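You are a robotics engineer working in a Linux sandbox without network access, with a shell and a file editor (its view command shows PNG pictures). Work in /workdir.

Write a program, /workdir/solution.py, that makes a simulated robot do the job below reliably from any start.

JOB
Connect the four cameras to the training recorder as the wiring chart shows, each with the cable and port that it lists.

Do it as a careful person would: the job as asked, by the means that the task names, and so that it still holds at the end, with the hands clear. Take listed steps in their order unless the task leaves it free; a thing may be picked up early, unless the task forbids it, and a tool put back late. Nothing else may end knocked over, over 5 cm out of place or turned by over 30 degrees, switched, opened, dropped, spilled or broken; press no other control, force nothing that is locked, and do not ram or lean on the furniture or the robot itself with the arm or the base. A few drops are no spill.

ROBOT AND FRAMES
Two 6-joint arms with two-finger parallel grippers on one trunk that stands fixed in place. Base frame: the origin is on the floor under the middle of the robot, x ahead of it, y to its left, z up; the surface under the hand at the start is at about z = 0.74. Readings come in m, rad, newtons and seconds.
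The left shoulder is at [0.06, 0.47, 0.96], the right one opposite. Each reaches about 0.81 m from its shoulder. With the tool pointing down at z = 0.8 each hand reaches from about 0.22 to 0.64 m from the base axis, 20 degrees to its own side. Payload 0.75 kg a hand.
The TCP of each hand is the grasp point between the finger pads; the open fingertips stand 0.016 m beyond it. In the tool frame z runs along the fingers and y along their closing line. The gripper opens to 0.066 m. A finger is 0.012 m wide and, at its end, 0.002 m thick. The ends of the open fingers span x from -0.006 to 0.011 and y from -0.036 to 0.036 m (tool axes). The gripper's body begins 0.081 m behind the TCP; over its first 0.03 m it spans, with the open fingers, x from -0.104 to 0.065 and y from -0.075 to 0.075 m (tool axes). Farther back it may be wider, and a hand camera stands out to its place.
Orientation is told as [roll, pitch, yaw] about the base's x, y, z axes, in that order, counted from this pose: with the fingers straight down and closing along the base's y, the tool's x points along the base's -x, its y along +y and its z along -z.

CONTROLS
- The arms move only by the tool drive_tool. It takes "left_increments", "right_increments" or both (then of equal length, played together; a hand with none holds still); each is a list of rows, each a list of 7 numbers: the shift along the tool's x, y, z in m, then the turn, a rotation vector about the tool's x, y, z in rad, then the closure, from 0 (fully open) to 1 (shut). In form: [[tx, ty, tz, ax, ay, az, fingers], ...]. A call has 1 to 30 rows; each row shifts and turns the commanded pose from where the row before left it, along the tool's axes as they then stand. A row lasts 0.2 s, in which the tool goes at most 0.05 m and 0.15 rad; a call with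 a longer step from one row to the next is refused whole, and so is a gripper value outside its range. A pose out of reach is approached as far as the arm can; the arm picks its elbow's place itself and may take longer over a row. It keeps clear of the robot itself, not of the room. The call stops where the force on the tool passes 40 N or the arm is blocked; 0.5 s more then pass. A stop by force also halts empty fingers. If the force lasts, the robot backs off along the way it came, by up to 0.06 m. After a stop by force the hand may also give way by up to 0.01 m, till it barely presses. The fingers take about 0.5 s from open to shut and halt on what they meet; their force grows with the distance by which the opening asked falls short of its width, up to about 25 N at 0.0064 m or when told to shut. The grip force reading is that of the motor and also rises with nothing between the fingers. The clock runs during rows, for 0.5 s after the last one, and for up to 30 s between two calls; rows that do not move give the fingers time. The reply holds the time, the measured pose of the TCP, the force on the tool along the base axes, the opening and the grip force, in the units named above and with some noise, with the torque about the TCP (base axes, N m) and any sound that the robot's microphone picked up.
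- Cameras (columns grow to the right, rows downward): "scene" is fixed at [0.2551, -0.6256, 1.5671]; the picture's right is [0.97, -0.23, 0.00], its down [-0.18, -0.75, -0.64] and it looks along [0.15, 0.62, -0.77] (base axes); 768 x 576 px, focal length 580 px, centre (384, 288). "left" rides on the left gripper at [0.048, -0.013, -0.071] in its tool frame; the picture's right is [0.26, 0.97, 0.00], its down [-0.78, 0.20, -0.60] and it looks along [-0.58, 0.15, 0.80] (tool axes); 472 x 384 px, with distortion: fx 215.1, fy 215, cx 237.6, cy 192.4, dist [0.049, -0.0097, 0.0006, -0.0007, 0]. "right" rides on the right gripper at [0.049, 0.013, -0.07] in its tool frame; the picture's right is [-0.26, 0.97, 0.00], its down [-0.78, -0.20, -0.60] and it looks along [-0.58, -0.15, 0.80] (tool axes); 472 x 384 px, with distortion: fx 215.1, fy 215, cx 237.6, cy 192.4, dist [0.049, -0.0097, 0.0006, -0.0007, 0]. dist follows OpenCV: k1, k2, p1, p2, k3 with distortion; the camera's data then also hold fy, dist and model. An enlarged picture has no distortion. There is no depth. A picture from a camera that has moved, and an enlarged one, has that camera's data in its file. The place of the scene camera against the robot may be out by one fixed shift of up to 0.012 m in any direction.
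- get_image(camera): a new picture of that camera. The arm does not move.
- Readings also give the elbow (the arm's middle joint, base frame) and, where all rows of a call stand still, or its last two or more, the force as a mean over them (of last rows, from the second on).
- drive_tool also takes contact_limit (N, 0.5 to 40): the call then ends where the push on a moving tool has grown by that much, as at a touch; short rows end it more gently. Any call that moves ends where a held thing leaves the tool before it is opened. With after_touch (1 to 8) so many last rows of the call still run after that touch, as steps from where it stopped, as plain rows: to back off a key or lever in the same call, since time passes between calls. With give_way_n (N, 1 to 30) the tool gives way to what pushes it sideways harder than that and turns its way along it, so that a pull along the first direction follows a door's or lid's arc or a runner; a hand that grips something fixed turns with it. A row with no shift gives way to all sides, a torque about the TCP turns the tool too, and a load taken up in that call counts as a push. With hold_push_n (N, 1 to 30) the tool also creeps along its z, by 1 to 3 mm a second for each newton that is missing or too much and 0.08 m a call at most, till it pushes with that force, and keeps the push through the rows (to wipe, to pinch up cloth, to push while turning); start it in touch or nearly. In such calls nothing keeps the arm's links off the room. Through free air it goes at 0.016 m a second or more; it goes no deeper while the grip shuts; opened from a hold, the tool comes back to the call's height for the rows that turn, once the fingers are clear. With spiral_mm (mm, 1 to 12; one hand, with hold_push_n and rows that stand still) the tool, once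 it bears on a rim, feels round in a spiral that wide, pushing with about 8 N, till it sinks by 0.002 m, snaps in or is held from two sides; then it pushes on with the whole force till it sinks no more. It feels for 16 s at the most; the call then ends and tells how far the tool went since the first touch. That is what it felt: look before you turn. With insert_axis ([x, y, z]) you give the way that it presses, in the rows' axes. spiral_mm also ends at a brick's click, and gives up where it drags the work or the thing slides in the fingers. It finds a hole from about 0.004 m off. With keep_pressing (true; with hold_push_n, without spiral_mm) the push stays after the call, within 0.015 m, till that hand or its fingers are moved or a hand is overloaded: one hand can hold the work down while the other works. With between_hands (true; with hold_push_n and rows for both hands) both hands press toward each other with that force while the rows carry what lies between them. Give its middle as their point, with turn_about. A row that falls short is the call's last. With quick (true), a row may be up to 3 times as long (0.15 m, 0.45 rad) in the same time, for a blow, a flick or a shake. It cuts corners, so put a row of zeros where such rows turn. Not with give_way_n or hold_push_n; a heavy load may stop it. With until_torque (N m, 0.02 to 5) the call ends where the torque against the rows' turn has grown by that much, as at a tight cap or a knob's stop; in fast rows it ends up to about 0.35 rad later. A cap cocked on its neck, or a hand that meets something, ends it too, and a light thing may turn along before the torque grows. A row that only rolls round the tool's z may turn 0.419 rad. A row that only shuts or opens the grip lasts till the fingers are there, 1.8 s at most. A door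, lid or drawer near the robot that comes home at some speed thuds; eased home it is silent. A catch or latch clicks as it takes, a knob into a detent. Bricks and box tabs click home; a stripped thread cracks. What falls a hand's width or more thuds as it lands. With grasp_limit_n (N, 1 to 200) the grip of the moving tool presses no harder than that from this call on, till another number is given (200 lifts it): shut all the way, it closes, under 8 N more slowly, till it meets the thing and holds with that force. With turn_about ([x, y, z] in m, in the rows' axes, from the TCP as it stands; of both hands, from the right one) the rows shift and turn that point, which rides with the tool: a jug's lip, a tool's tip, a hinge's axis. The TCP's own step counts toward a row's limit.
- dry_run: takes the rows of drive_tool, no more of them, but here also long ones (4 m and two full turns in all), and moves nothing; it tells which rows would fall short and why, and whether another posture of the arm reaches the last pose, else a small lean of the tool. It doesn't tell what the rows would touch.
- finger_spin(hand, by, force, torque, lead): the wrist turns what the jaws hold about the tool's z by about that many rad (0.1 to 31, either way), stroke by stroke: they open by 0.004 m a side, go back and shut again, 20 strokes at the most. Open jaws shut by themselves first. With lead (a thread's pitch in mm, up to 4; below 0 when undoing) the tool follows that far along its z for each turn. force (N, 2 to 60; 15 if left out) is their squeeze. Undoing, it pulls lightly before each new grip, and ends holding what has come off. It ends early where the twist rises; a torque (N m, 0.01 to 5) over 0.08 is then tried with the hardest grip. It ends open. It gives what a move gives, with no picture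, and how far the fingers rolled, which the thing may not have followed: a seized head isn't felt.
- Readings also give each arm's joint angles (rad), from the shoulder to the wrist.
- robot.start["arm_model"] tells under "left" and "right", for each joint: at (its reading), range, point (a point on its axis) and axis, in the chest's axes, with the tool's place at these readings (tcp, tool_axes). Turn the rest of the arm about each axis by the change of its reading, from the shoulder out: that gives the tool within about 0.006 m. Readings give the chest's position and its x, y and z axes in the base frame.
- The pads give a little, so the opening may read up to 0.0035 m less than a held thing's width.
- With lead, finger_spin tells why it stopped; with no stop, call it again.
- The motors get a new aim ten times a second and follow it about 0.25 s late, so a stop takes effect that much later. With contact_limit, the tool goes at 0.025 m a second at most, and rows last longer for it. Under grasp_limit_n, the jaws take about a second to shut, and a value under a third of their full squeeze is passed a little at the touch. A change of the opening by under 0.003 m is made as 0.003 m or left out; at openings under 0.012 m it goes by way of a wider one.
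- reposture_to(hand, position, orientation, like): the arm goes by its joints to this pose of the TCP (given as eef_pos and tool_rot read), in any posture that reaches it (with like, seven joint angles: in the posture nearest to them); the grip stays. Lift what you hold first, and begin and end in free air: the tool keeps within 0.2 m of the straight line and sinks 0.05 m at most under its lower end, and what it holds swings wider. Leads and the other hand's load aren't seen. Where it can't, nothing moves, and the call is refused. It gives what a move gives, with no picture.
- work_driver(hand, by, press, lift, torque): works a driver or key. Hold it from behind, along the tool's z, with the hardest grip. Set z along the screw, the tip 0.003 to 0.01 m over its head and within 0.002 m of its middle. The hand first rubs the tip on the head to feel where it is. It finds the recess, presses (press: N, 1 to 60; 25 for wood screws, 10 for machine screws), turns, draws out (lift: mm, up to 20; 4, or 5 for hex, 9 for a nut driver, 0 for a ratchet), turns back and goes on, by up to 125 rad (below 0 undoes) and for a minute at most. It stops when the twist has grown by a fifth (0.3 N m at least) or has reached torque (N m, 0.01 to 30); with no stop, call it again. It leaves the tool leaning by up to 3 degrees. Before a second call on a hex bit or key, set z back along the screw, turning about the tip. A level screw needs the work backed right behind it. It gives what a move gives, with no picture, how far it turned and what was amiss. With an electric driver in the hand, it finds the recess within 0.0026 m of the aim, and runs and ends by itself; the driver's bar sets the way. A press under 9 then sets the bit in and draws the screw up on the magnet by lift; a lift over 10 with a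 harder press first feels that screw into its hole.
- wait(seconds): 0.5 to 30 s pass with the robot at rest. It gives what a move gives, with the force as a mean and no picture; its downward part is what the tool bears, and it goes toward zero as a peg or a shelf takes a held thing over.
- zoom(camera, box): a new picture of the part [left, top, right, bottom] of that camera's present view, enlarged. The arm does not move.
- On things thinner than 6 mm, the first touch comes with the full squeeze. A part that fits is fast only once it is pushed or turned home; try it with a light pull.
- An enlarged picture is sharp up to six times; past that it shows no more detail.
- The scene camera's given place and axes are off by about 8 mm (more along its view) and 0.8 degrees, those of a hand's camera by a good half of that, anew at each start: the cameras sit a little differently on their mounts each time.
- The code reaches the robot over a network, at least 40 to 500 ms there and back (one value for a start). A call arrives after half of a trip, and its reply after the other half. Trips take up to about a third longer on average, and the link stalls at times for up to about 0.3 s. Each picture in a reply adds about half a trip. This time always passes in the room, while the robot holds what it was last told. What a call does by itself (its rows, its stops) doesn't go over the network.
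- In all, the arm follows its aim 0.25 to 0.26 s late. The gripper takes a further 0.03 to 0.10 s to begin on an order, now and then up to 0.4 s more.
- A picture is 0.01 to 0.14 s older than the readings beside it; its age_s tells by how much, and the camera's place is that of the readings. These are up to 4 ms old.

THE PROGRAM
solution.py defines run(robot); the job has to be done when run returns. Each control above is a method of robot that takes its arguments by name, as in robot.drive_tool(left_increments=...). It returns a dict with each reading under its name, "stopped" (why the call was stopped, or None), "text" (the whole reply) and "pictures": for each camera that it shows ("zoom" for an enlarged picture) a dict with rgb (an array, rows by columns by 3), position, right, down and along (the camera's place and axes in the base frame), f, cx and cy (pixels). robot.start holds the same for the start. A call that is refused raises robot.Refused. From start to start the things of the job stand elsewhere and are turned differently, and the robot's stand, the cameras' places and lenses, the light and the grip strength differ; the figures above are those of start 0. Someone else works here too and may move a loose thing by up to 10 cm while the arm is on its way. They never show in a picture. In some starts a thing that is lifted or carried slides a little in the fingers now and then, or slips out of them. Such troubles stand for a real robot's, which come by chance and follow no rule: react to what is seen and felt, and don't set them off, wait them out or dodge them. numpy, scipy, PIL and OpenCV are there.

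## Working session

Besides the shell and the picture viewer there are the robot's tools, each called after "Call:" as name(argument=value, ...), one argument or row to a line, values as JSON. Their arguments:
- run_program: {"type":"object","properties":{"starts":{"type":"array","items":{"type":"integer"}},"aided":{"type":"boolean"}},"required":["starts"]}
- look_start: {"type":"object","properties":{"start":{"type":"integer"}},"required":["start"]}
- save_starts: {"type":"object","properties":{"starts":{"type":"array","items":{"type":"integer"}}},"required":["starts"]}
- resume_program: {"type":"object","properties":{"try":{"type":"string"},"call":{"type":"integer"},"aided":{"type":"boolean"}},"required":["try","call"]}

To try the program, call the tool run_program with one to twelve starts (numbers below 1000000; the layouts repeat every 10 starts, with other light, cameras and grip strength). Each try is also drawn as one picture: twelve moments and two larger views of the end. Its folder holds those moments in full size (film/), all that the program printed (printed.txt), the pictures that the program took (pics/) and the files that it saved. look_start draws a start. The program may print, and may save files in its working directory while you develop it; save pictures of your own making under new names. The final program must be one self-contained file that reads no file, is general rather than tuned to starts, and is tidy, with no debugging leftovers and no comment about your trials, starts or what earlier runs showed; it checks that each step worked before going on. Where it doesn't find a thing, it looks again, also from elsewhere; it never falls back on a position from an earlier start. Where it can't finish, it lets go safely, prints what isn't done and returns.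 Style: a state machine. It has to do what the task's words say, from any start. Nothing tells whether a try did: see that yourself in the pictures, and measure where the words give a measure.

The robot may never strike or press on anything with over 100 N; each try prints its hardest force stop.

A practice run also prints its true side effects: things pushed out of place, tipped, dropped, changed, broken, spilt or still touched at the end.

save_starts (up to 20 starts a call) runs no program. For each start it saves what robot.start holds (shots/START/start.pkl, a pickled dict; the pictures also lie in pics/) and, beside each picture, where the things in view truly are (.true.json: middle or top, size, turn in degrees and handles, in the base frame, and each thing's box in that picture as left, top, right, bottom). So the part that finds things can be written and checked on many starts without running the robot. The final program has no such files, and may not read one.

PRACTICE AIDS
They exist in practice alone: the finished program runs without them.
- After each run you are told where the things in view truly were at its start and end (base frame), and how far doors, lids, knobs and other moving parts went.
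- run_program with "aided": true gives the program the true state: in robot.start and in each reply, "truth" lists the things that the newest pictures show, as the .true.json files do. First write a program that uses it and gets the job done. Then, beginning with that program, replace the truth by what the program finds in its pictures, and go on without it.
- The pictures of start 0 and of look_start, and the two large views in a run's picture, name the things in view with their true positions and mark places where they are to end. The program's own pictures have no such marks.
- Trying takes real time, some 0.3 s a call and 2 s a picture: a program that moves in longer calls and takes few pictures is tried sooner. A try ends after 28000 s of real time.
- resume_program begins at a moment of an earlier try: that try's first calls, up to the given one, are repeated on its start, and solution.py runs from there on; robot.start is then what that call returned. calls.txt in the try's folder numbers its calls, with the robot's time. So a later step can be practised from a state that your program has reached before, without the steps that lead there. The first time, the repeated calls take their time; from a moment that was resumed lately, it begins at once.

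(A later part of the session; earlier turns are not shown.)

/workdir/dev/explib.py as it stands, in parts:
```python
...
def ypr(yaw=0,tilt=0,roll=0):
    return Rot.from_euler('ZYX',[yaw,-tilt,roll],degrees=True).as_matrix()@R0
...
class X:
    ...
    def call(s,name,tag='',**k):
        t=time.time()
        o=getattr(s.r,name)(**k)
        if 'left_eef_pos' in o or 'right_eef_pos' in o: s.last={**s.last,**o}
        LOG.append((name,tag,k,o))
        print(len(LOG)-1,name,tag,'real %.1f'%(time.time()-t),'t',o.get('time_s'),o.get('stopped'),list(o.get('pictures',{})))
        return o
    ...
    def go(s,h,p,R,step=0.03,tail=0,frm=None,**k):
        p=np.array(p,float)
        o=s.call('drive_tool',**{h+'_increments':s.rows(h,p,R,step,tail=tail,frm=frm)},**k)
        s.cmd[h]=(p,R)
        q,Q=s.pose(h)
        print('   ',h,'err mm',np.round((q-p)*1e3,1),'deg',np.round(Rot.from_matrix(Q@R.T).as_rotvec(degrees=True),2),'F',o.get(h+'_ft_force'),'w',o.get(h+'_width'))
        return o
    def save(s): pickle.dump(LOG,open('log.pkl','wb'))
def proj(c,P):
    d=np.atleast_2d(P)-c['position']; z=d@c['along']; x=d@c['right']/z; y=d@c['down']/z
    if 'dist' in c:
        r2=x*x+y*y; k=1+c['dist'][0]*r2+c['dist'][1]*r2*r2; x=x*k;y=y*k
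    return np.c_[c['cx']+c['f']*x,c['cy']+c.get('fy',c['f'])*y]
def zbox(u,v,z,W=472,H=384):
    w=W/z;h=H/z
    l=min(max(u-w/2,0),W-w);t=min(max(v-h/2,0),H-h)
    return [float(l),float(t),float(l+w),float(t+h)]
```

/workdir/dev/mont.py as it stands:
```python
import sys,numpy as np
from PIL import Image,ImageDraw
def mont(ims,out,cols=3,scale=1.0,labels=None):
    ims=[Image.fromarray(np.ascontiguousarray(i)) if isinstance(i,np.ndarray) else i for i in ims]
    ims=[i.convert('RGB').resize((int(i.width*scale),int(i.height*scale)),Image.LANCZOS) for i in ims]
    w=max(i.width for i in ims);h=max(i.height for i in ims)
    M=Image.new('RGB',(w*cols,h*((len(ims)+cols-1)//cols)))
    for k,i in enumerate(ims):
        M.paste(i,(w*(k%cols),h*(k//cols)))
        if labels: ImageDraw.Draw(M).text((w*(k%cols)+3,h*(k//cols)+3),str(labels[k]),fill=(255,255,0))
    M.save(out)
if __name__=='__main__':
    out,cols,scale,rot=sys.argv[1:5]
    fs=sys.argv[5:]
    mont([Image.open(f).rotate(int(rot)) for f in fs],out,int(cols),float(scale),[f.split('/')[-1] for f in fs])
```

View /workdir/pics/a.png

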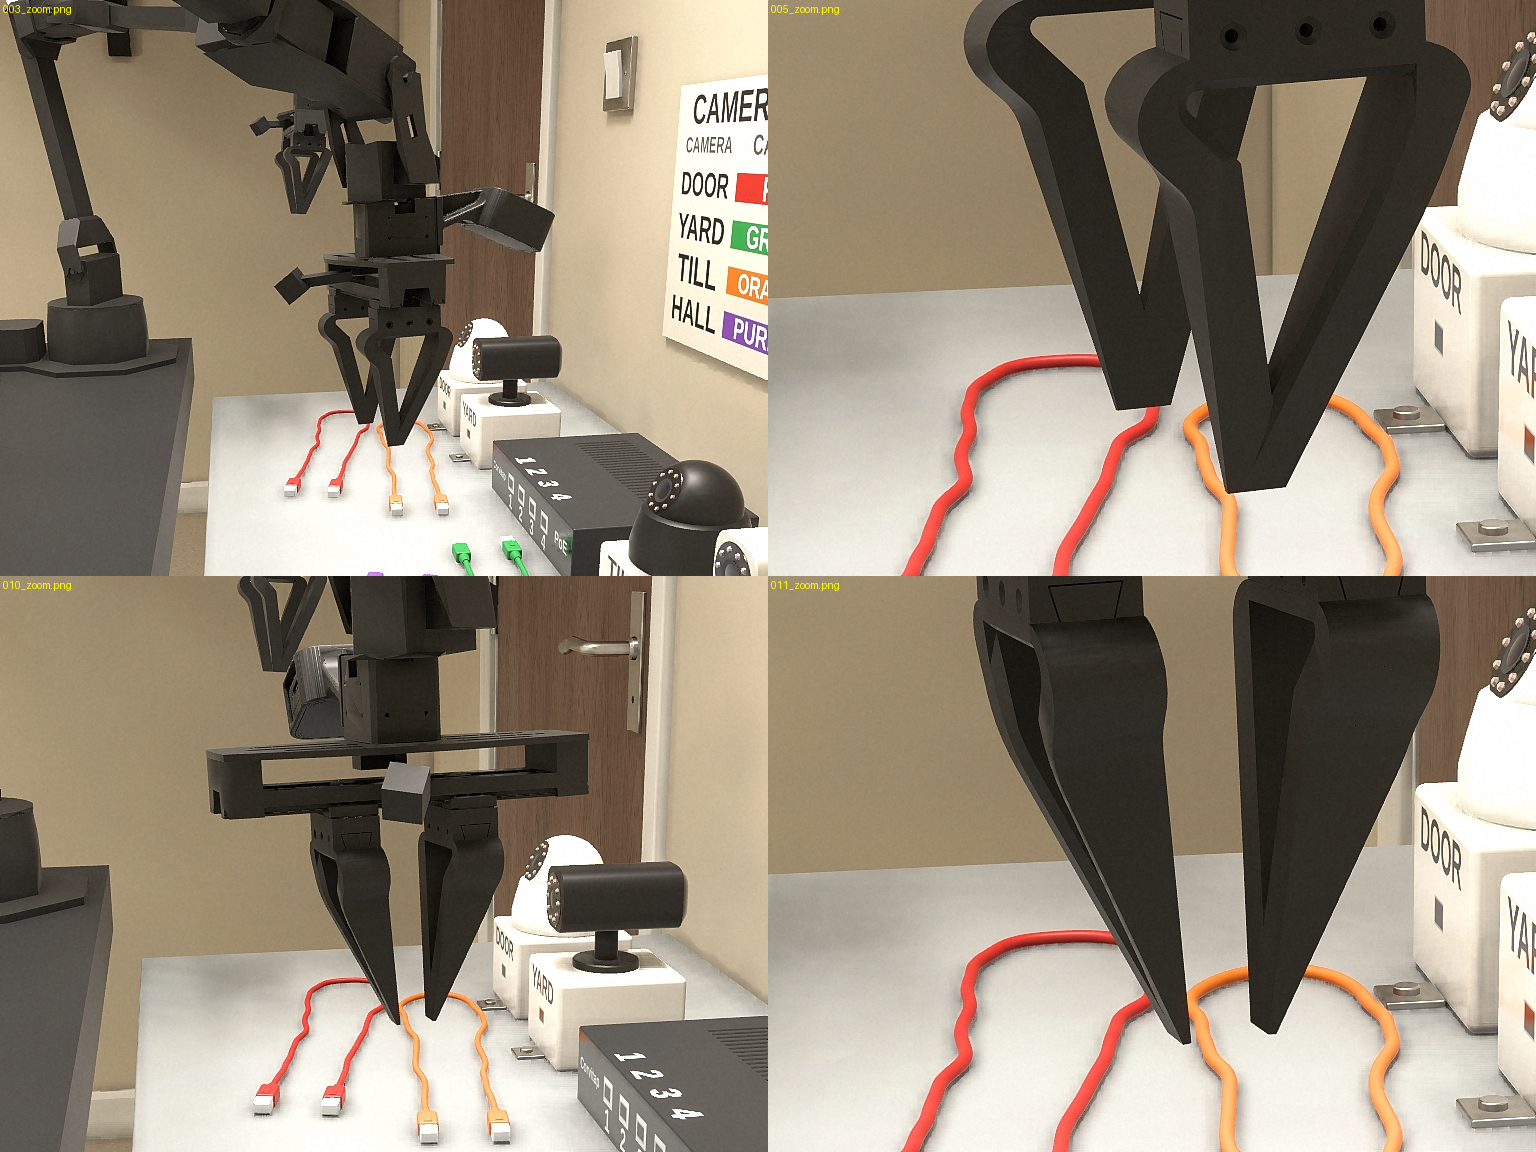

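View /workdir/pics/b.png

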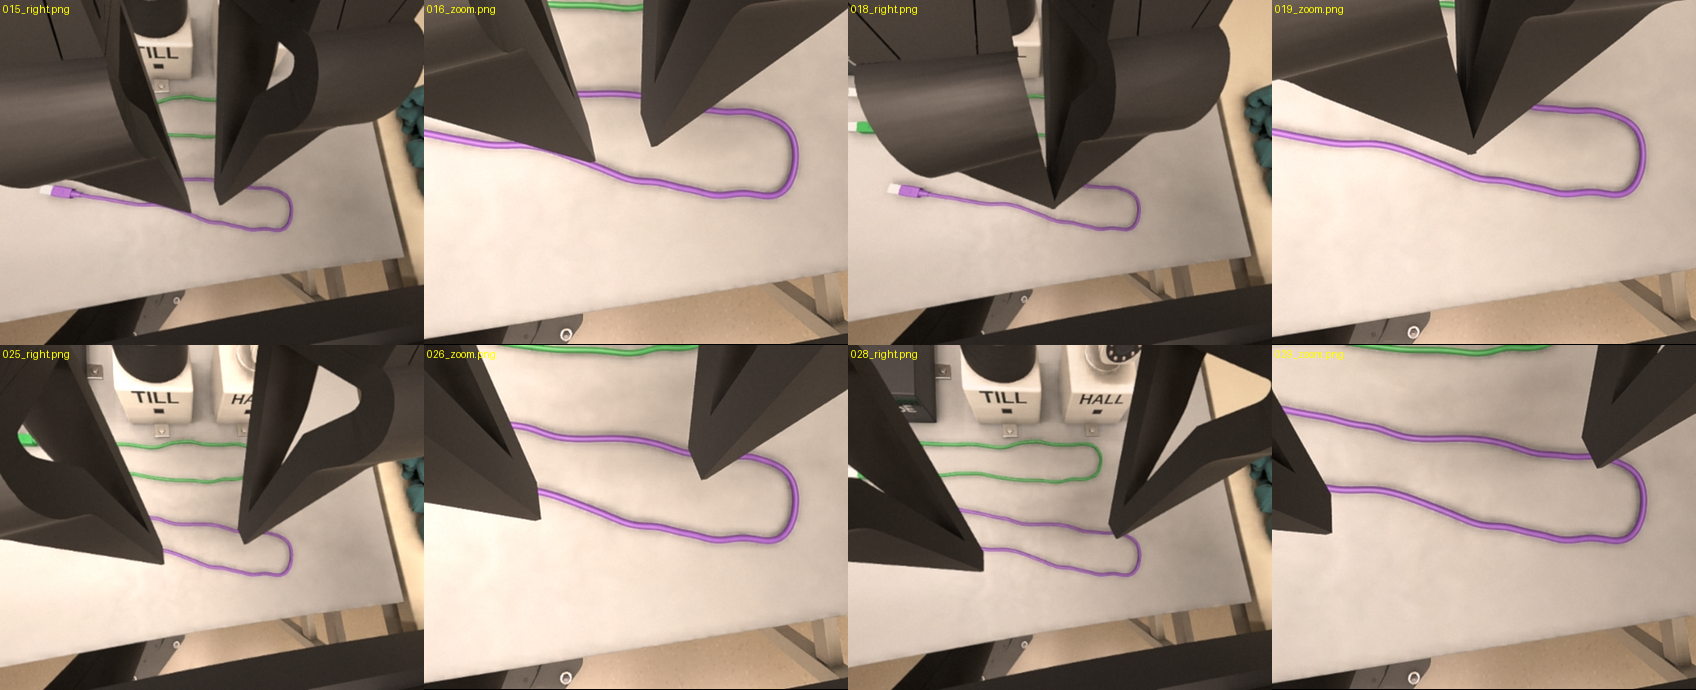

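View /workdir/pics/c.png

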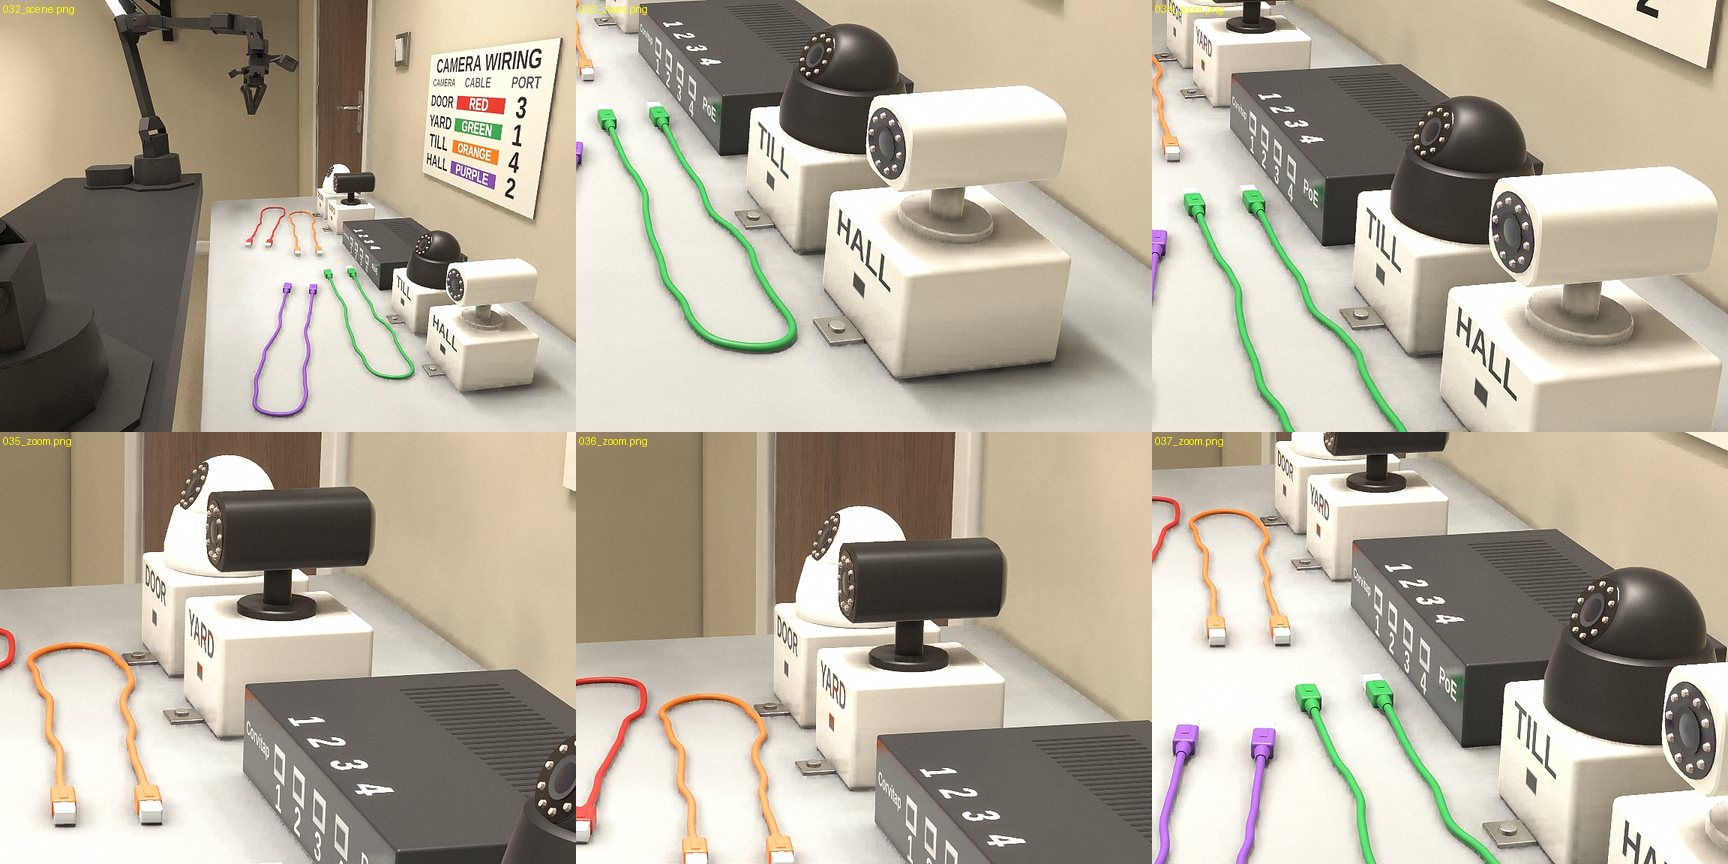

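```bash
cd /workdir; cat > dev/e4.py <<'EOF'
import cv2
def blob(pic,col,near):
    hsv=cv2.cvtColor(pic['rgb'],cv2.COLOR_RGB2HSV)
    m=((hsv[...,1]>120)&(hsv[...,0]>6)&(hsv[...,0]<20)&(hsv[...,2]>70)).astype(np.uint8)
    d=cv2.distanceTransform(m,cv2.DIST_L2,5)
    yy,xx=np.mgrid[:d.shape[0],:d.shape[1]]
    d[np.hypot(xx-near[0],yy-near[1])>45]=0
    w=d>0.85*d.max()
    return xx[w].mean(),yy[w].mean()
def hit(c,u,v,z):
    d=c['along']+c['right']*(u-c['cx'])/c['f']+c['down']*(v-c['cy'])/c['f']
    return c['position']+d*(z-c['position'][2])/d[2]
def run(robot):
    x=X(robot)
    def zs(cam,P,z,tag=''):
        c=x.call('get_image',camera=cam)['pictures'][cam]
        u,v=proj(c,P)[0]; return x.call('zoom',tag=tag,camera=cam,box=zbox(u,v,z))
    try:
        x.go('right',[0.33,-0.35,1.05],ypr())
        x.go('left',[0.36,0.1,0.9],ypr())
        P=np.array([0.391,0.109,0.745])
        for yaw,t in [(-90,25),(-90,-20),(-40,20),(0,20),(0,35),(40,20)]:
            R=ypr(yaw,t)
            x.go('left',P-R[:,2]*0.05+R[:,0]*0.012,R,tail=2)
            zs('left',P,3.2,'plug')
        x.go('left',[0.42,0.045,0.8],ypr(0,30),tail=2)
        x.call('zoom',camera='left',box=zbox(236,150,2))
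        x.go('left',[0.44,0.055,0.785],ypr(0,35),tail=2)
        x.call('zoom',camera='left',box=zbox(236,150,2))
        x.call('zoom',camera='left',box=zbox(220,140,5))
        x.go('left',[0.40,0.1,0.82],ypr(0,30),tail=2)
        x.go('left',[0.42,0.21,0.8],ypr(0,30),tail=2)
        x.call('zoom',camera='left',box=zbox(236,150,1.5))
        x.go('left',[0.445,0.21,0.785],ypr(0,35),tail=2)
        x.call('zoom',camera='left',box=zbox(236,150,1.5))
        x.call('zoom',camera='left',box=zbox(220,140,5))
        x.go('left',[0.39,0.2,0.83],ypr(0,30),tail=2)
    finally:
        x.save()
EOF
cat dev/explib.py dev/e4.py > solution.py
```

```text
(no output)
```

Call:
run_program(
  starts=[0],
)

```text
start 0: the program ran to its end; ended at 34 s after 32 calls; force stops 0; side effects: none; picture: runs/006_start0/film.png
truly, at the start (base frame, m): red network cable middle [0.344, 0.314, 0.743]; red plug middle [0.255, 0.158, 0.745], turned 163.0 degrees; red plug middle [0.3, 0.13, 0.745], turned 163.0 degrees; green network cable middle [0.372, -0.231, 0.743]; green plug middle [0.349, -0.048, 0.745], turned -2.0 degrees; green plug middle [0.397, -0.049, 0.745], turned -2.0 degrees; orange network cable middle [0.412, 0.3, 0.745]; orange plug middle [0.391, 0.109, 0.745], turned 179.0 degrees; orange plug middle [0.431, 0.128, 0.745], turned 174.0 degrees; purple network cable middle [0.288, -0.235, 0.743]; purple plug middle [0.254, -0.055, 0.745], turned 4.0 degrees; purple plug middle [0.302, -0.051, 0.745], turned 4.0 degrees
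truly, at the end (base frame, m): red network cable middle [0.344, 0.314, 0.743]; red plug middle [0.255, 0.158, 0.745], turned 163.0 degrees; red plug middle [0.3, 0.13, 0.745], turned 163.0 degrees; green network cable middle [0.372, -0.231, 0.743]; green plug middle [0.349, -0.048, 0.745], turned -2.0 degrees; green plug middle [0.397, -0.049, 0.745], turned -2.0 degrees; orange network cable middle [0.412, 0.3, 0.745]; orange plug middle [0.391, 0.109, 0.745], turned 179.0 degrees; orange plug middle [0.431, 0.128, 0.745], turned 174.0 degrees; purple network cable middle [0.288, -0.235, 0.743]
0 drive_tool  real 1.2 t 2.4 None []
    right err mm [ 2.1  2.6 -2.8] deg [0.   0.97 0.  ] F [9.9, 3.5, 4.8] w 0.066
1 drive_tool  real 0.7 t 3.9 None []
    left err mm [ 0.  -0.9  9.9] deg [-0.63 -0.52 -0.12] F [1.2, -2.6, 4.3] w 0.066
2 drive_tool  real 1.9 t 7.8 None []
    left err mm [ 1.6 -4.2  7.3] deg [-0.73 -0.62 -0.  ] F [-1.6, 0.9, 3.3] w 0.066
3 get_image  real 0.7 t None None ['left']
4 zoom plug real 0.3 t None None ['zoom']
5 drive_tool  real 1.3 t 10.7 None []
    left err mm [ 1.2 -0.2  3.8] deg [-0.4  -0.27  0.12] F [-8.0, 12.7, 1.0] w 0.066
6 get_image  real 0.4 t None None ['left']
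7 zoom plug real 0.4 t None None ['zoom']
8 drive_tool  real 1.5 t 14.2 None []
    left err mm [-1.8  0.6 -8.3] deg [ 0.81  1.12 -0.43] F [7.2, -9.0, -5.3] w 0.066
9 get_image  real 0.5 t None None ['left']
10 zoom plug real 0.3 t None None ['zoom']
11 drive_tool  real 1.1 t 16.9 None []
    left err mm [2.4 0.4 4.1] deg [-0.38 -0.11 -0.02] F [-4.3, 7.2, 2.5] w 0.066
12 get_image  real 0.4 t None None ['left']
13 zoom plug real 0.4 t None None ['zoom']
14 drive_tool  real 0.9 t 19.1 None []
    left err mm [ 4.2 -2.6  7.9] deg [-0.89 -0.53  0.17] F [1.9, -3.3, 3.0] w 0.066
15 get_image  real 0.4 t None None ['left']
16 zoom plug real 0.4 t None None ['zoom']
17 drive_tool  real 1.4 t 21.9 None []
    left err mm [-0.3 -1.6  4.7] deg [-0.22 -0.33 -0.78] F [-7.9, 12.1, 2.5] w 0.066
18 get_image  real 0.4 t None None ['left']
19 zoom plug real 0.4 t None None ['zoom']
20 drive_tool  real 1.2 t 24.7 None []
    left err mm [-0.6  0.   3. ] deg [ 0.35 -0.19  0.2 ] F [-7.6, 10.2, 4.7] w 0.066
21 zoom  real 0.5 t None None ['zoom']
22 drive_tool  real 0.7 t 26.2 None []
    left err mm [ 1.7 -2.4  6.9] deg [-0.56 -0.3  -0.05] F [2.4, -3.1, 3.7] w 0.066
23 zoom  real 0.4 t None None ['zoom']
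24 zoom  real 0.4 t None None ['zoom']
25 drive_tool  real 0.9 t 28.3 None []
    left err mm [ -0.8   1.  -10.1] deg [1.24 0.37 0.14] F [6.3, -10.8, -6.0] w 0.066
26 drive_tool  real 1.0 t 30.2 None []
    left err mm [-1.7 -0.7 -7.3] deg [0.85 0.6  0.02] F [7.9, -8.2, -6.7] w 0.066
27 zoom  real 0.5 t None None ['zoom']
28 drive_tool  real 0.7 t 31.6 None []
    left err mm [-1.5 -0.8  5.4] deg [-0.42 -0.18 -0.41] F [-6.0, 4.7, 5.0] w 0.066
29 zoom  real 0.4 t None None ['zoom']
30 zoom  real 0.4 t None None ['zoom']
31 drive_tool  real 0.9 t 33.8 None []
    left err mm [ 2.   0.4 -6.1] deg [ 0.15  0.66 -0.03] F [7.4, -6.7, -6.2] w 0.066
```

```bash
cd /workdir/runs/006_start0/pics; ls *zoom.png | tr '\n' ' '; python3 ../../../dev/mont.py /workdir/pics/a.png 4 1 180 *zoom.png
```

```text
006_zoom.png 009_zoom.png 013_zoom.png 016_zoom.png 019_zoom.png 023_zoom.png 026_zoom.png 028_zoom.png 029_zoom.png 033_zoom.png 035_zoom.png 036_zoom.png 
```

View /workdir/pics/a.png

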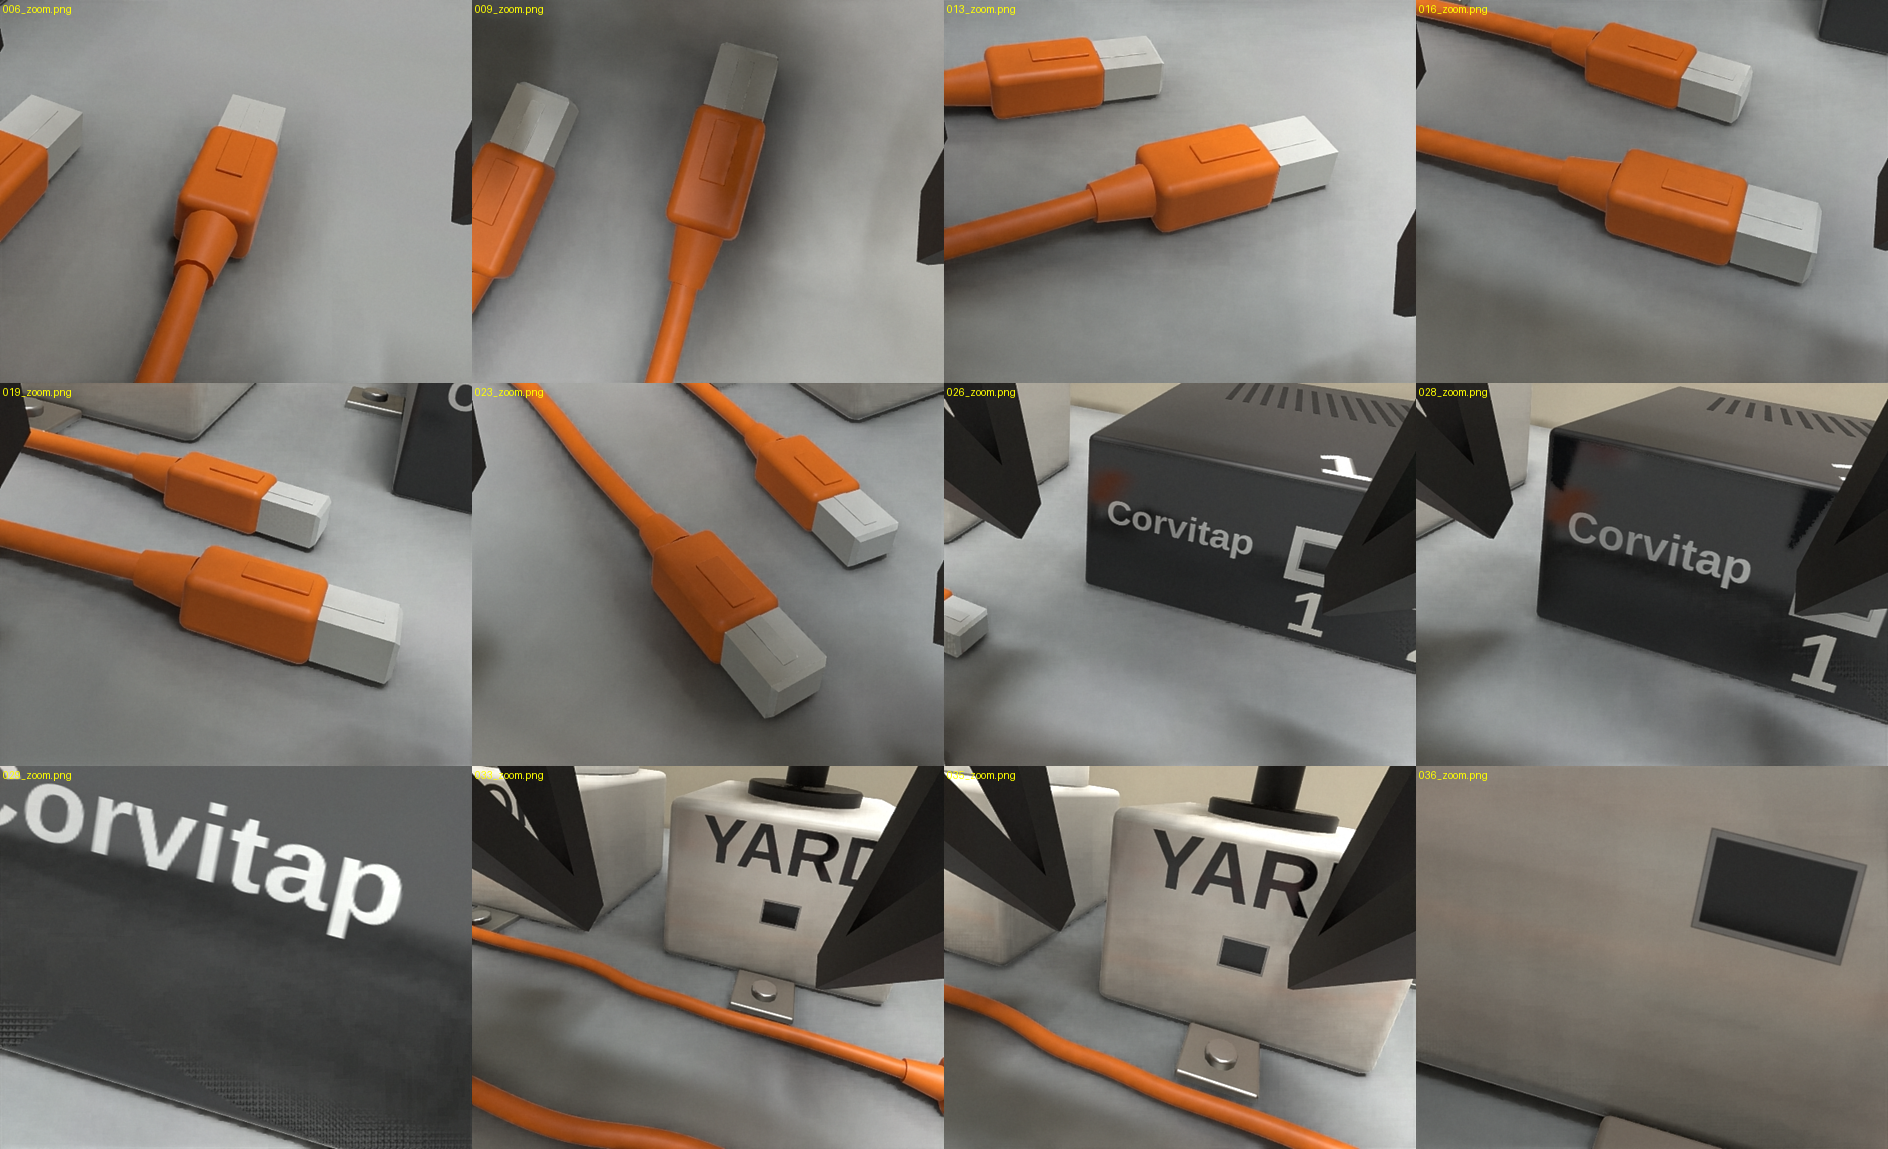

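```bash
cd /workdir; cat > dev/vis0.py <<'EOF'
import numpy as np, cv2, pickle
from scipy.spatial.transform import Rotation as Rot
from scipy.ndimage import map_coordinates, gaussian_filter1d
np.set_printoptions(precision=3,suppress=True,linewidth=200)
def rod(v): return cv2.Rodrigues(np.asarray(v,float))[0]
def rvec(R): return Rot.from_matrix(R).as_rotvec()
class View:
    def __init__(s,pic):
        s.rgb=pic['rgb']; s.f=pic['f']; s.c=np.array([pic['cx'],pic['cy']])-0.5
        s.p=np.array(pic['position'],float)
        u,_,vt=np.linalg.svd(np.c_[pic['right'],pic['down'],pic['along']]); s.R=u@vt
        if 'dist' in pic:
            K=np.array([[s.f,0,s.c[0]],[0,pic['fy'],s.c[1]],[0,0,1]]);K2=K.copy();K2[1,1]=s.f
            s.rgb=cv2.undistort(s.rgb,K,np.array(pic['dist']),None,K2)
        s.gray=s.rgb.astype(np.float32).mean(2)
    def project(s,P):
        q=(P-s.p)@s.R
        return q[...,:2]/q[...,2:]*s.f+s.c
    def hit(s,uv,p0,n):
        uv=np.asarray(uv,float)
        d=np.concatenate([(uv-s.c)/s.f,np.ones(uv.shape[:-1]+(1,))],-1)@s.R.T
        return s.p+d*((np.dot(np.array(p0)-s.p,n))/(d@n))[...,None]
def search(img,uv,n,r):
    """offset along n of the strongest rise of img"""
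    s=np.arange(-r-2,r+2.01,0.5); t=np.c_[-n[:,1],n[:,0]]
    prof=0
    for k in(-1,0,1):
        q=uv[:,None]+n[:,None]*s[None,:,None]+k*t[:,None]
        prof=prof+map_coordinates(img,[q[...,1],q[...,0]],order=1,mode='nearest')/3
    g=gaussian_filter1d(prof,1.6,axis=1,order=1)*2
    sc=(g*np.exp(-0.5*(s/(r*1.2))**2))
    pk=(g[:,1:-1]>=g[:,:-2])&(g[:,1:-1]>=g[:,2:]); pk[:,:3]=False;pk[:,-3:]=False
    i=np.argmax(np.where(pk,sc[:,1:-1],-1),1)+1; a=np.arange(len(uv))
    den=g[a,i-1]-2*g[a,i]+g[a,i+1]
    off=s[i]+0.25*np.clip((g[a,i-1]-g[a,i+1])/np.minimum(den,-1e-9),-1,1)
    return off,np.where(pk[a,i-1],g[a,i],0)
def pics(run):
    L=pickle.load(open(f'runs/{run}/log.pkl','rb'))
    return [(i,tag,list(o['pictures'].values())[0]) for i,(n,tag,k,o) in enumerate(L) if o.get('pictures')]
def quads(v):
    g=cv2.GaussianBlur(v.gray,(0,0),0.7); out=[]
    for th in range(50,200,15):
        cs,_=cv2.findContours((g<th).astype(np.uint8),cv2.RETR_LIST,cv2.CHAIN_APPROX_NONE)
        for c in cs:
            a=cv2.contourArea(c,True)
            if -a<60 or -a>30000: continue
            p=cv2.approxPolyDP(c,0.04*cv2.arcLength(c,True),True)
            if len(p)==4 and abs(cv2.contourArea(p)/abs(a)-1)<0.12:
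                p=p[:,0].astype(float)
                if not any(np.linalg.norm(p.mean(0)-o.mean(0))<5 for o in out): out.append(p)
    return out
EOF
cat > dev/a2.py <<'EOF'
import sys;sys.path.insert(0,'dev')
from vis0 import *
from mont import mont
ims=[]
for run,idx,x0 in [('004_start0',7,0.485),('003_start0',7,0.485),('003_start0',9,0.485),('006_start0',27,0.5)]:
    pic=[p for i,t,p in pics(run) if i==idx][0]; v=View(pic)
    for q in quads(v):
        P=v.hit(q,[x0,0,0],np.array([1.,0,0])); print(run,idx,q.mean(0),P.mean(0),np.linalg.norm(P-np.roll(P,1,0),axis=1)*1e3)
EOF
python3 dev/a2.py
```

```text
004_start0 7 [251.   213.25] [ 0.485 -0.03   0.763] [13.895  8.607  9.313  8.384]
004_start0 7 [114.5 202. ] [ 0.485 -0.094  0.768] [ 5.514 15.72   6.828 13.413]
004_start0 7 [336.   228.25] [0.485 0.01  0.764] [13.82   9.311 13.584  8.787]
004_start0 7 [159.5 199. ] [ 0.485 -0.074  0.763] [14.443  9.548 14.047  8.5  ]
004_start0 7 [278.   337.25] [ 0.485 -0.011  0.819] [ 9.927  2.188 10.239  2.129]
004_start0 7 [265.25 335.5 ] [ 0.485 -0.016  0.819] [9.673 2.19  9.415 1.744]
004_start0 7 [228.   329.25] [ 0.485 -0.032  0.819] [8.089 2.154 8.489 2.164]
004_start0 7 [202.25 325.75] [ 0.485 -0.043  0.819] [2.149 8.249 1.755 8.683]
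004_start0 7 [190.25 324.  ] [ 0.485 -0.049  0.819] [2.342 9.199 1.692 8.277]
004_start0 7 [177.   321.75] [ 0.485 -0.054  0.819] [2.75  9.058 1.76  8.414]
004_start0 7 [152. 318.] [ 0.485 -0.065  0.819] [ 2.209 10.151  2.175 10.129]
004_start0 7 [126.25 313.75] [ 0.485 -0.076  0.819] [ 3.365 11.358  2.729 10.687]
004_start0 7 [113.5 312. ] [ 0.485 -0.082  0.819] [ 3.983 11.935  2.734 10.617]
004_start0 7 [179.25  11.5 ] [ 0.485 -0.087  0.646] [49.823 13.821 42.491 21.513]
004_start0 7 [425.25  16.  ] [0.485 0.051 0.622] [60.762 26.75  47.467 23.378]
004_start0 7 [411.5  18.5] [0.485 0.043 0.625] [78.33  28.496 60.316 30.123]
003_start0 7 [237.75 161.  ] [0.485 0.007 0.757] [13.127  7.483 13.579  8.633]
003_start0 7 [ 20.25 138.5 ] [ 0.485 -0.093  0.775] [ 5.311  3.197 12.645 10.422]
003_start0 7 [156.5  138.75] [ 0.485 -0.034  0.757] [13.394  7.915 13.312  8.577]
003_start0 7 [ 68.25 115.  ] [ 0.485 -0.077  0.756] [14.463  7.961 13.811  8.187]
003_start0 7 [161. 286.] [ 0.485 -0.017  0.831] [12.765  1.724 13.575  1.885]
003_start0 7 [109.75 276.  ] [ 0.485 -0.038  0.831] [ 1.713 13.924  1.29  13.92 ]
003_start0 7 [467.25 112.75] [0.485 0.146 0.678] [10.41  11.75   8.602  8.847]
003_start0 7 [280.    66.75] [0.485 0.023 0.685] [10.528  4.104  3.367  8.769]
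003_start0 9 [167. 160.] [0.485 0.004 0.757] [14.32   3.367 14.947  3.34 ]
003_start0 9 [166. 168.] [0.485 0.005 0.76 ] [15.484 10.111 15.02   9.437]
003_start0 9 [192.25 324.5 ] [0.485 0.025 0.815] [7.599 1.395 7.348 1.048]
003_start0 9 [162.75 318.  ] [0.485 0.015 0.815] [5.92  1.365 6.635 1.645]
003_start0 9 [147.5 316. ] [0.485 0.01  0.815] [1.974 5.748 1.312 5.939]
003_start0 9 [132.  312.5] [0.485 0.005 0.815] [6.312 1.283 6.299 1.265]
003_start0 9 [116.5 309.5] [ 0.485 -0.     0.815] [1.32  6.623 1.307 6.625]
003_start0 9 [100.5  306.75] [ 0.485 -0.005  0.815] [1.609 7.152 0.927 6.694]
003_start0 9 [ 84.25 303.25] [ 0.485 -0.01   0.815] [1.589 7.445 1.417 7.646]
003_start0 9 [ 68.75 301.  ] [ 0.485 -0.015  0.815] [2.768 8.563 1.271 6.937]
003_start0 9 [207.5 327. ] [0.485 0.03  0.815] [8.256 2.162 8.645 2.006]
003_start0 9 [ 51.75 297.  ] [ 0.485 -0.021  0.815] [3.075 8.733 2.796 8.559]
003_start0 9 [442.25  33.  ] [0.485 0.119 0.65 ] [44.926 15.63  62.717 48.792]
006_start0 27 [219.   313.75] [0.5   0.219 0.792] [23.887 22.452 13.465 13.   ]
006_start0 27 [163.5  233.75] [0.5   0.184 0.755] [16.254 10.465 15.969 11.183]
006_start0 27 [ 54.5  255.75] [0.5   0.137 0.772] [ 84.001  61.483 101.198  42.941]
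006_start0 27 [ 59.75 256.  ] [0.5   0.14  0.771] [ 87.168  72.7   101.803  42.655]
```

```bash
cd /workdir; cat > dev/a3.py <<'EOF'
import sys;sys.path.insert(0,'dev')
from vis0 import *
from mont import mont
from scipy.optimize import least_squares
def rect(y,z,w,h,pol):
    c=np.array([[0,y+w/2,z+h/2],[0,y-w/2,z+h/2],[0,y-w/2,z-h/2],[0,y+w/2,z-h/2]])
    return [(c[i],c[(i+1)%4],np.array([0,y,z]),pol) for i in range(4)]
PITCH=0.034
def model(d):
    E=[]
    for k in range(4):
        y=(1.5-k)*PITCH
        E+=rect(y,0,d[0],d[1],1)+rect(y,0,d[2],d[3],-1)
    c=np.zeros(3)
    E.append((np.array([0,d[5]-.003,-d[4]]),np.array([0,-d[6]+.003,-d[4]]),c,-1))
    E.append((np.array([0,d[5],-d[4]+.003]),np.array([0,d[5],d[7]-.003]),c,-1))
    E.append((np.array([0,-d[6],-d[4]+.003]),np.array([0,-d[6],d[7]-.003]),c,-1))
    E.append((np.array([0,d[5]-.003,d[7]]),np.array([0,-d[6]+.003,d[7]]),c,-1))
    return E
def samples(d,ns):
    X=[];C=[];T=[];P=[];I=[]
    for j,((a,b,c,pol),n) in enumerate(zip(model(d),ns)):
        for f in np.linspace(0.15,0.85,n) if j<32 else np.linspace(0,1,n): X.append(a+(b-a)*f);C.append(c);T.append(b-a);P.append(pol);I.append(j)
    return map(np.array,(X,C,T,P,I))
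ns=[6]*32+[40,10,10,40]
def meas(v,R,t,d,r,sel=None):
    X,C,T,P,I=samples(d,ns)
    uv=v.project(X@R.T+t); tg=v.project((X+T*0.01)@R.T+t)-uv; tg/=np.linalg.norm(tg,axis=1)[:,None]
    n=np.c_[-tg[:,1],tg[:,0]]; n*=(np.sign(((v.project(C@R.T+t)-uv)*n).sum(1))*P)[:,None]
    off,g=search(v.gray,uv,n,r)
    ok=(g>6)&(uv>3).all(1)&(uv<np.array(v.gray.shape[::-1])-4).all(1)
    if sel is not None: ok&=sel(I)
    return uv+n*off[:,None],n,ok,I
def res(v,R,t,d,m):
    X=next(iter(samples(d,ns))); return ((v.project(X@R.T+t)-m[0])*m[1]).sum(1)[m[2]]
def fit(v,R,t,d,rs=(6,4,3,2),sel=None):
    for r in rs:
        m=meas(v,R,t,d,r,sel)
        X=next(iter(samples(d,ns)))[m[2]]
        x=least_squares(lambda x:((v.project(X@(R@rod(x[3:])).T+t+x[:3])-m[0][m[2]])*m[1][m[2]]).sum(1),np.zeros(6),loss='cauchy',f_scale=r/5,x_scale=[1e-3]*3+[1e-2]*3).x
        t=t+x[:3];R=R@rod(x[3:])
    return R,t
def draw(v,R,t,d,S=2):
    im=cv2.resize(v.rgb,None,fx=S,fy=S,interpolation=cv2.INTER_CUBIC)
    for a,b,c,p in model(d):
        q=((v.project(np.array([a,b])@R.T+t)+0.5)*S-0.5)*16; cv2.line(im,tuple(q[0].astype(int)),tuple(q[1].astype(int)),(255,0,0),1,cv2.LINE_AA,4)
    return im[::-1,::-1]
def init(v,cs,ks,d):
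    qs=quads(v);O=[];U=[]
    for c,k in zip(cs,ks):
        q=min(qs,key=lambda q:np.linalg.norm(q.mean(0)-c)); P=v.hit(q,[.485,0,0],np.array([1.,0,0]));P-=P.mean(0)
        O+=[[0,(2.5-k)*PITCH+np.sign(p[1])*d[2]/2,np.sign(p[2])*d[3]/2] for p in P];U+=list(q)
    O=np.array(O);U=np.array(U)
    x=least_squares(lambda x:(v.project(O@rod(x[3:]).T+x[:3])-U).ravel(),[.47,0,.77,0,0,0]).x
    return rod(x[3:]),x[:3]
if __name__=='__main__':
    d=np.array([0.019,0.015,0.012,0.008,0.03,0.11,0.11,0.015])
    S=[]
    for run,idx,cs,ks in [('004_start0',7,[(336,228),(251,213),(159,199)],[1,2,3]),('003_start0',7,[(237,161),(156,138),(68,115)],[1,2,3])]:
        v=View([p for i,t,p in pics(run) if i==idx][0]); R,t=init(v,cs,ks,d); R,t=fit(v,R,t,d,sel=lambda I:I<24); print(t,np.degrees(rvec(R))); S.append([v,R,t])
    for it in range(3):
        ms=[meas(v,R,t,d,3,lambda I:I<24) for v,R,t in S]
        x=least_squares(lambda x:np.concatenate([res(v,R@rod(x[7+6*i:10+6*i]),t+x[4+6*i:7+6*i],d+np.r_[x[:4],0,0,0,0],m) for i,((v,R,t),m) in enumerate(zip(S,ms))]),np.zeros(4+6*len(S)),loss='cauchy',f_scale=0.5,x_scale='jac').x
        d[:4]+=x[:4]
        for i,s in enumerate(S): s[1]=s[1]@rod(x[7+6*i:10+6*i]); s[2]=s[2]+x[4+6*i:7+6*i]; print(s[2],np.degrees(rvec(s[1])))
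        print(d*1e3)
    ims=[]
    for v,R,t in S:
        yy,zz=np.meshgrid(np.arange(130,-130,-0.2),np.arange(30,-40,-0.2))
        uv=v.project(np.stack([0*yy,yy,zz],-1)*1e-3@R.T+t).astype(np.float32)
        im=cv2.remap(v.rgb,uv[...,0],uv[...,1],cv2.INTER_CUBIC); im[::50,::4]=(255,0,0); im[::4,::50]=(255,0,0); ims.append(im)
    mont(ims,'pics/a.png',1)
EOF
python3 dev/a3.py
```

```text
[ 0.449 -0.048  0.781] [-0.325 21.021 -2.872]
[ 0.45  -0.047  0.783] [-0.287 10.89  -2.096]
[ 0.449 -0.048  0.781] [-0.609 -1.673 -2.247]
[ 0.45  -0.047  0.783] [-0.609 -1.202 -2.184]
[ 18.798  17.275  12.344   8.627  30.    110.    110.     15.   ]
[ 0.449 -0.048  0.781] [-0.6   -1.674 -2.248]
[ 0.45  -0.047  0.783] [-0.609 -1.214 -2.183]
[ 18.8    17.284  12.342   8.638  30.    110.    110.     15.   ]
[ 0.449 -0.048  0.781] [-0.6   -1.681 -2.247]
[ 0.45  -0.047  0.783] [-0.609 -1.222 -2.183]
[ 18.8    17.286  12.342   8.639  30.    110.    110.     15.   ]
```

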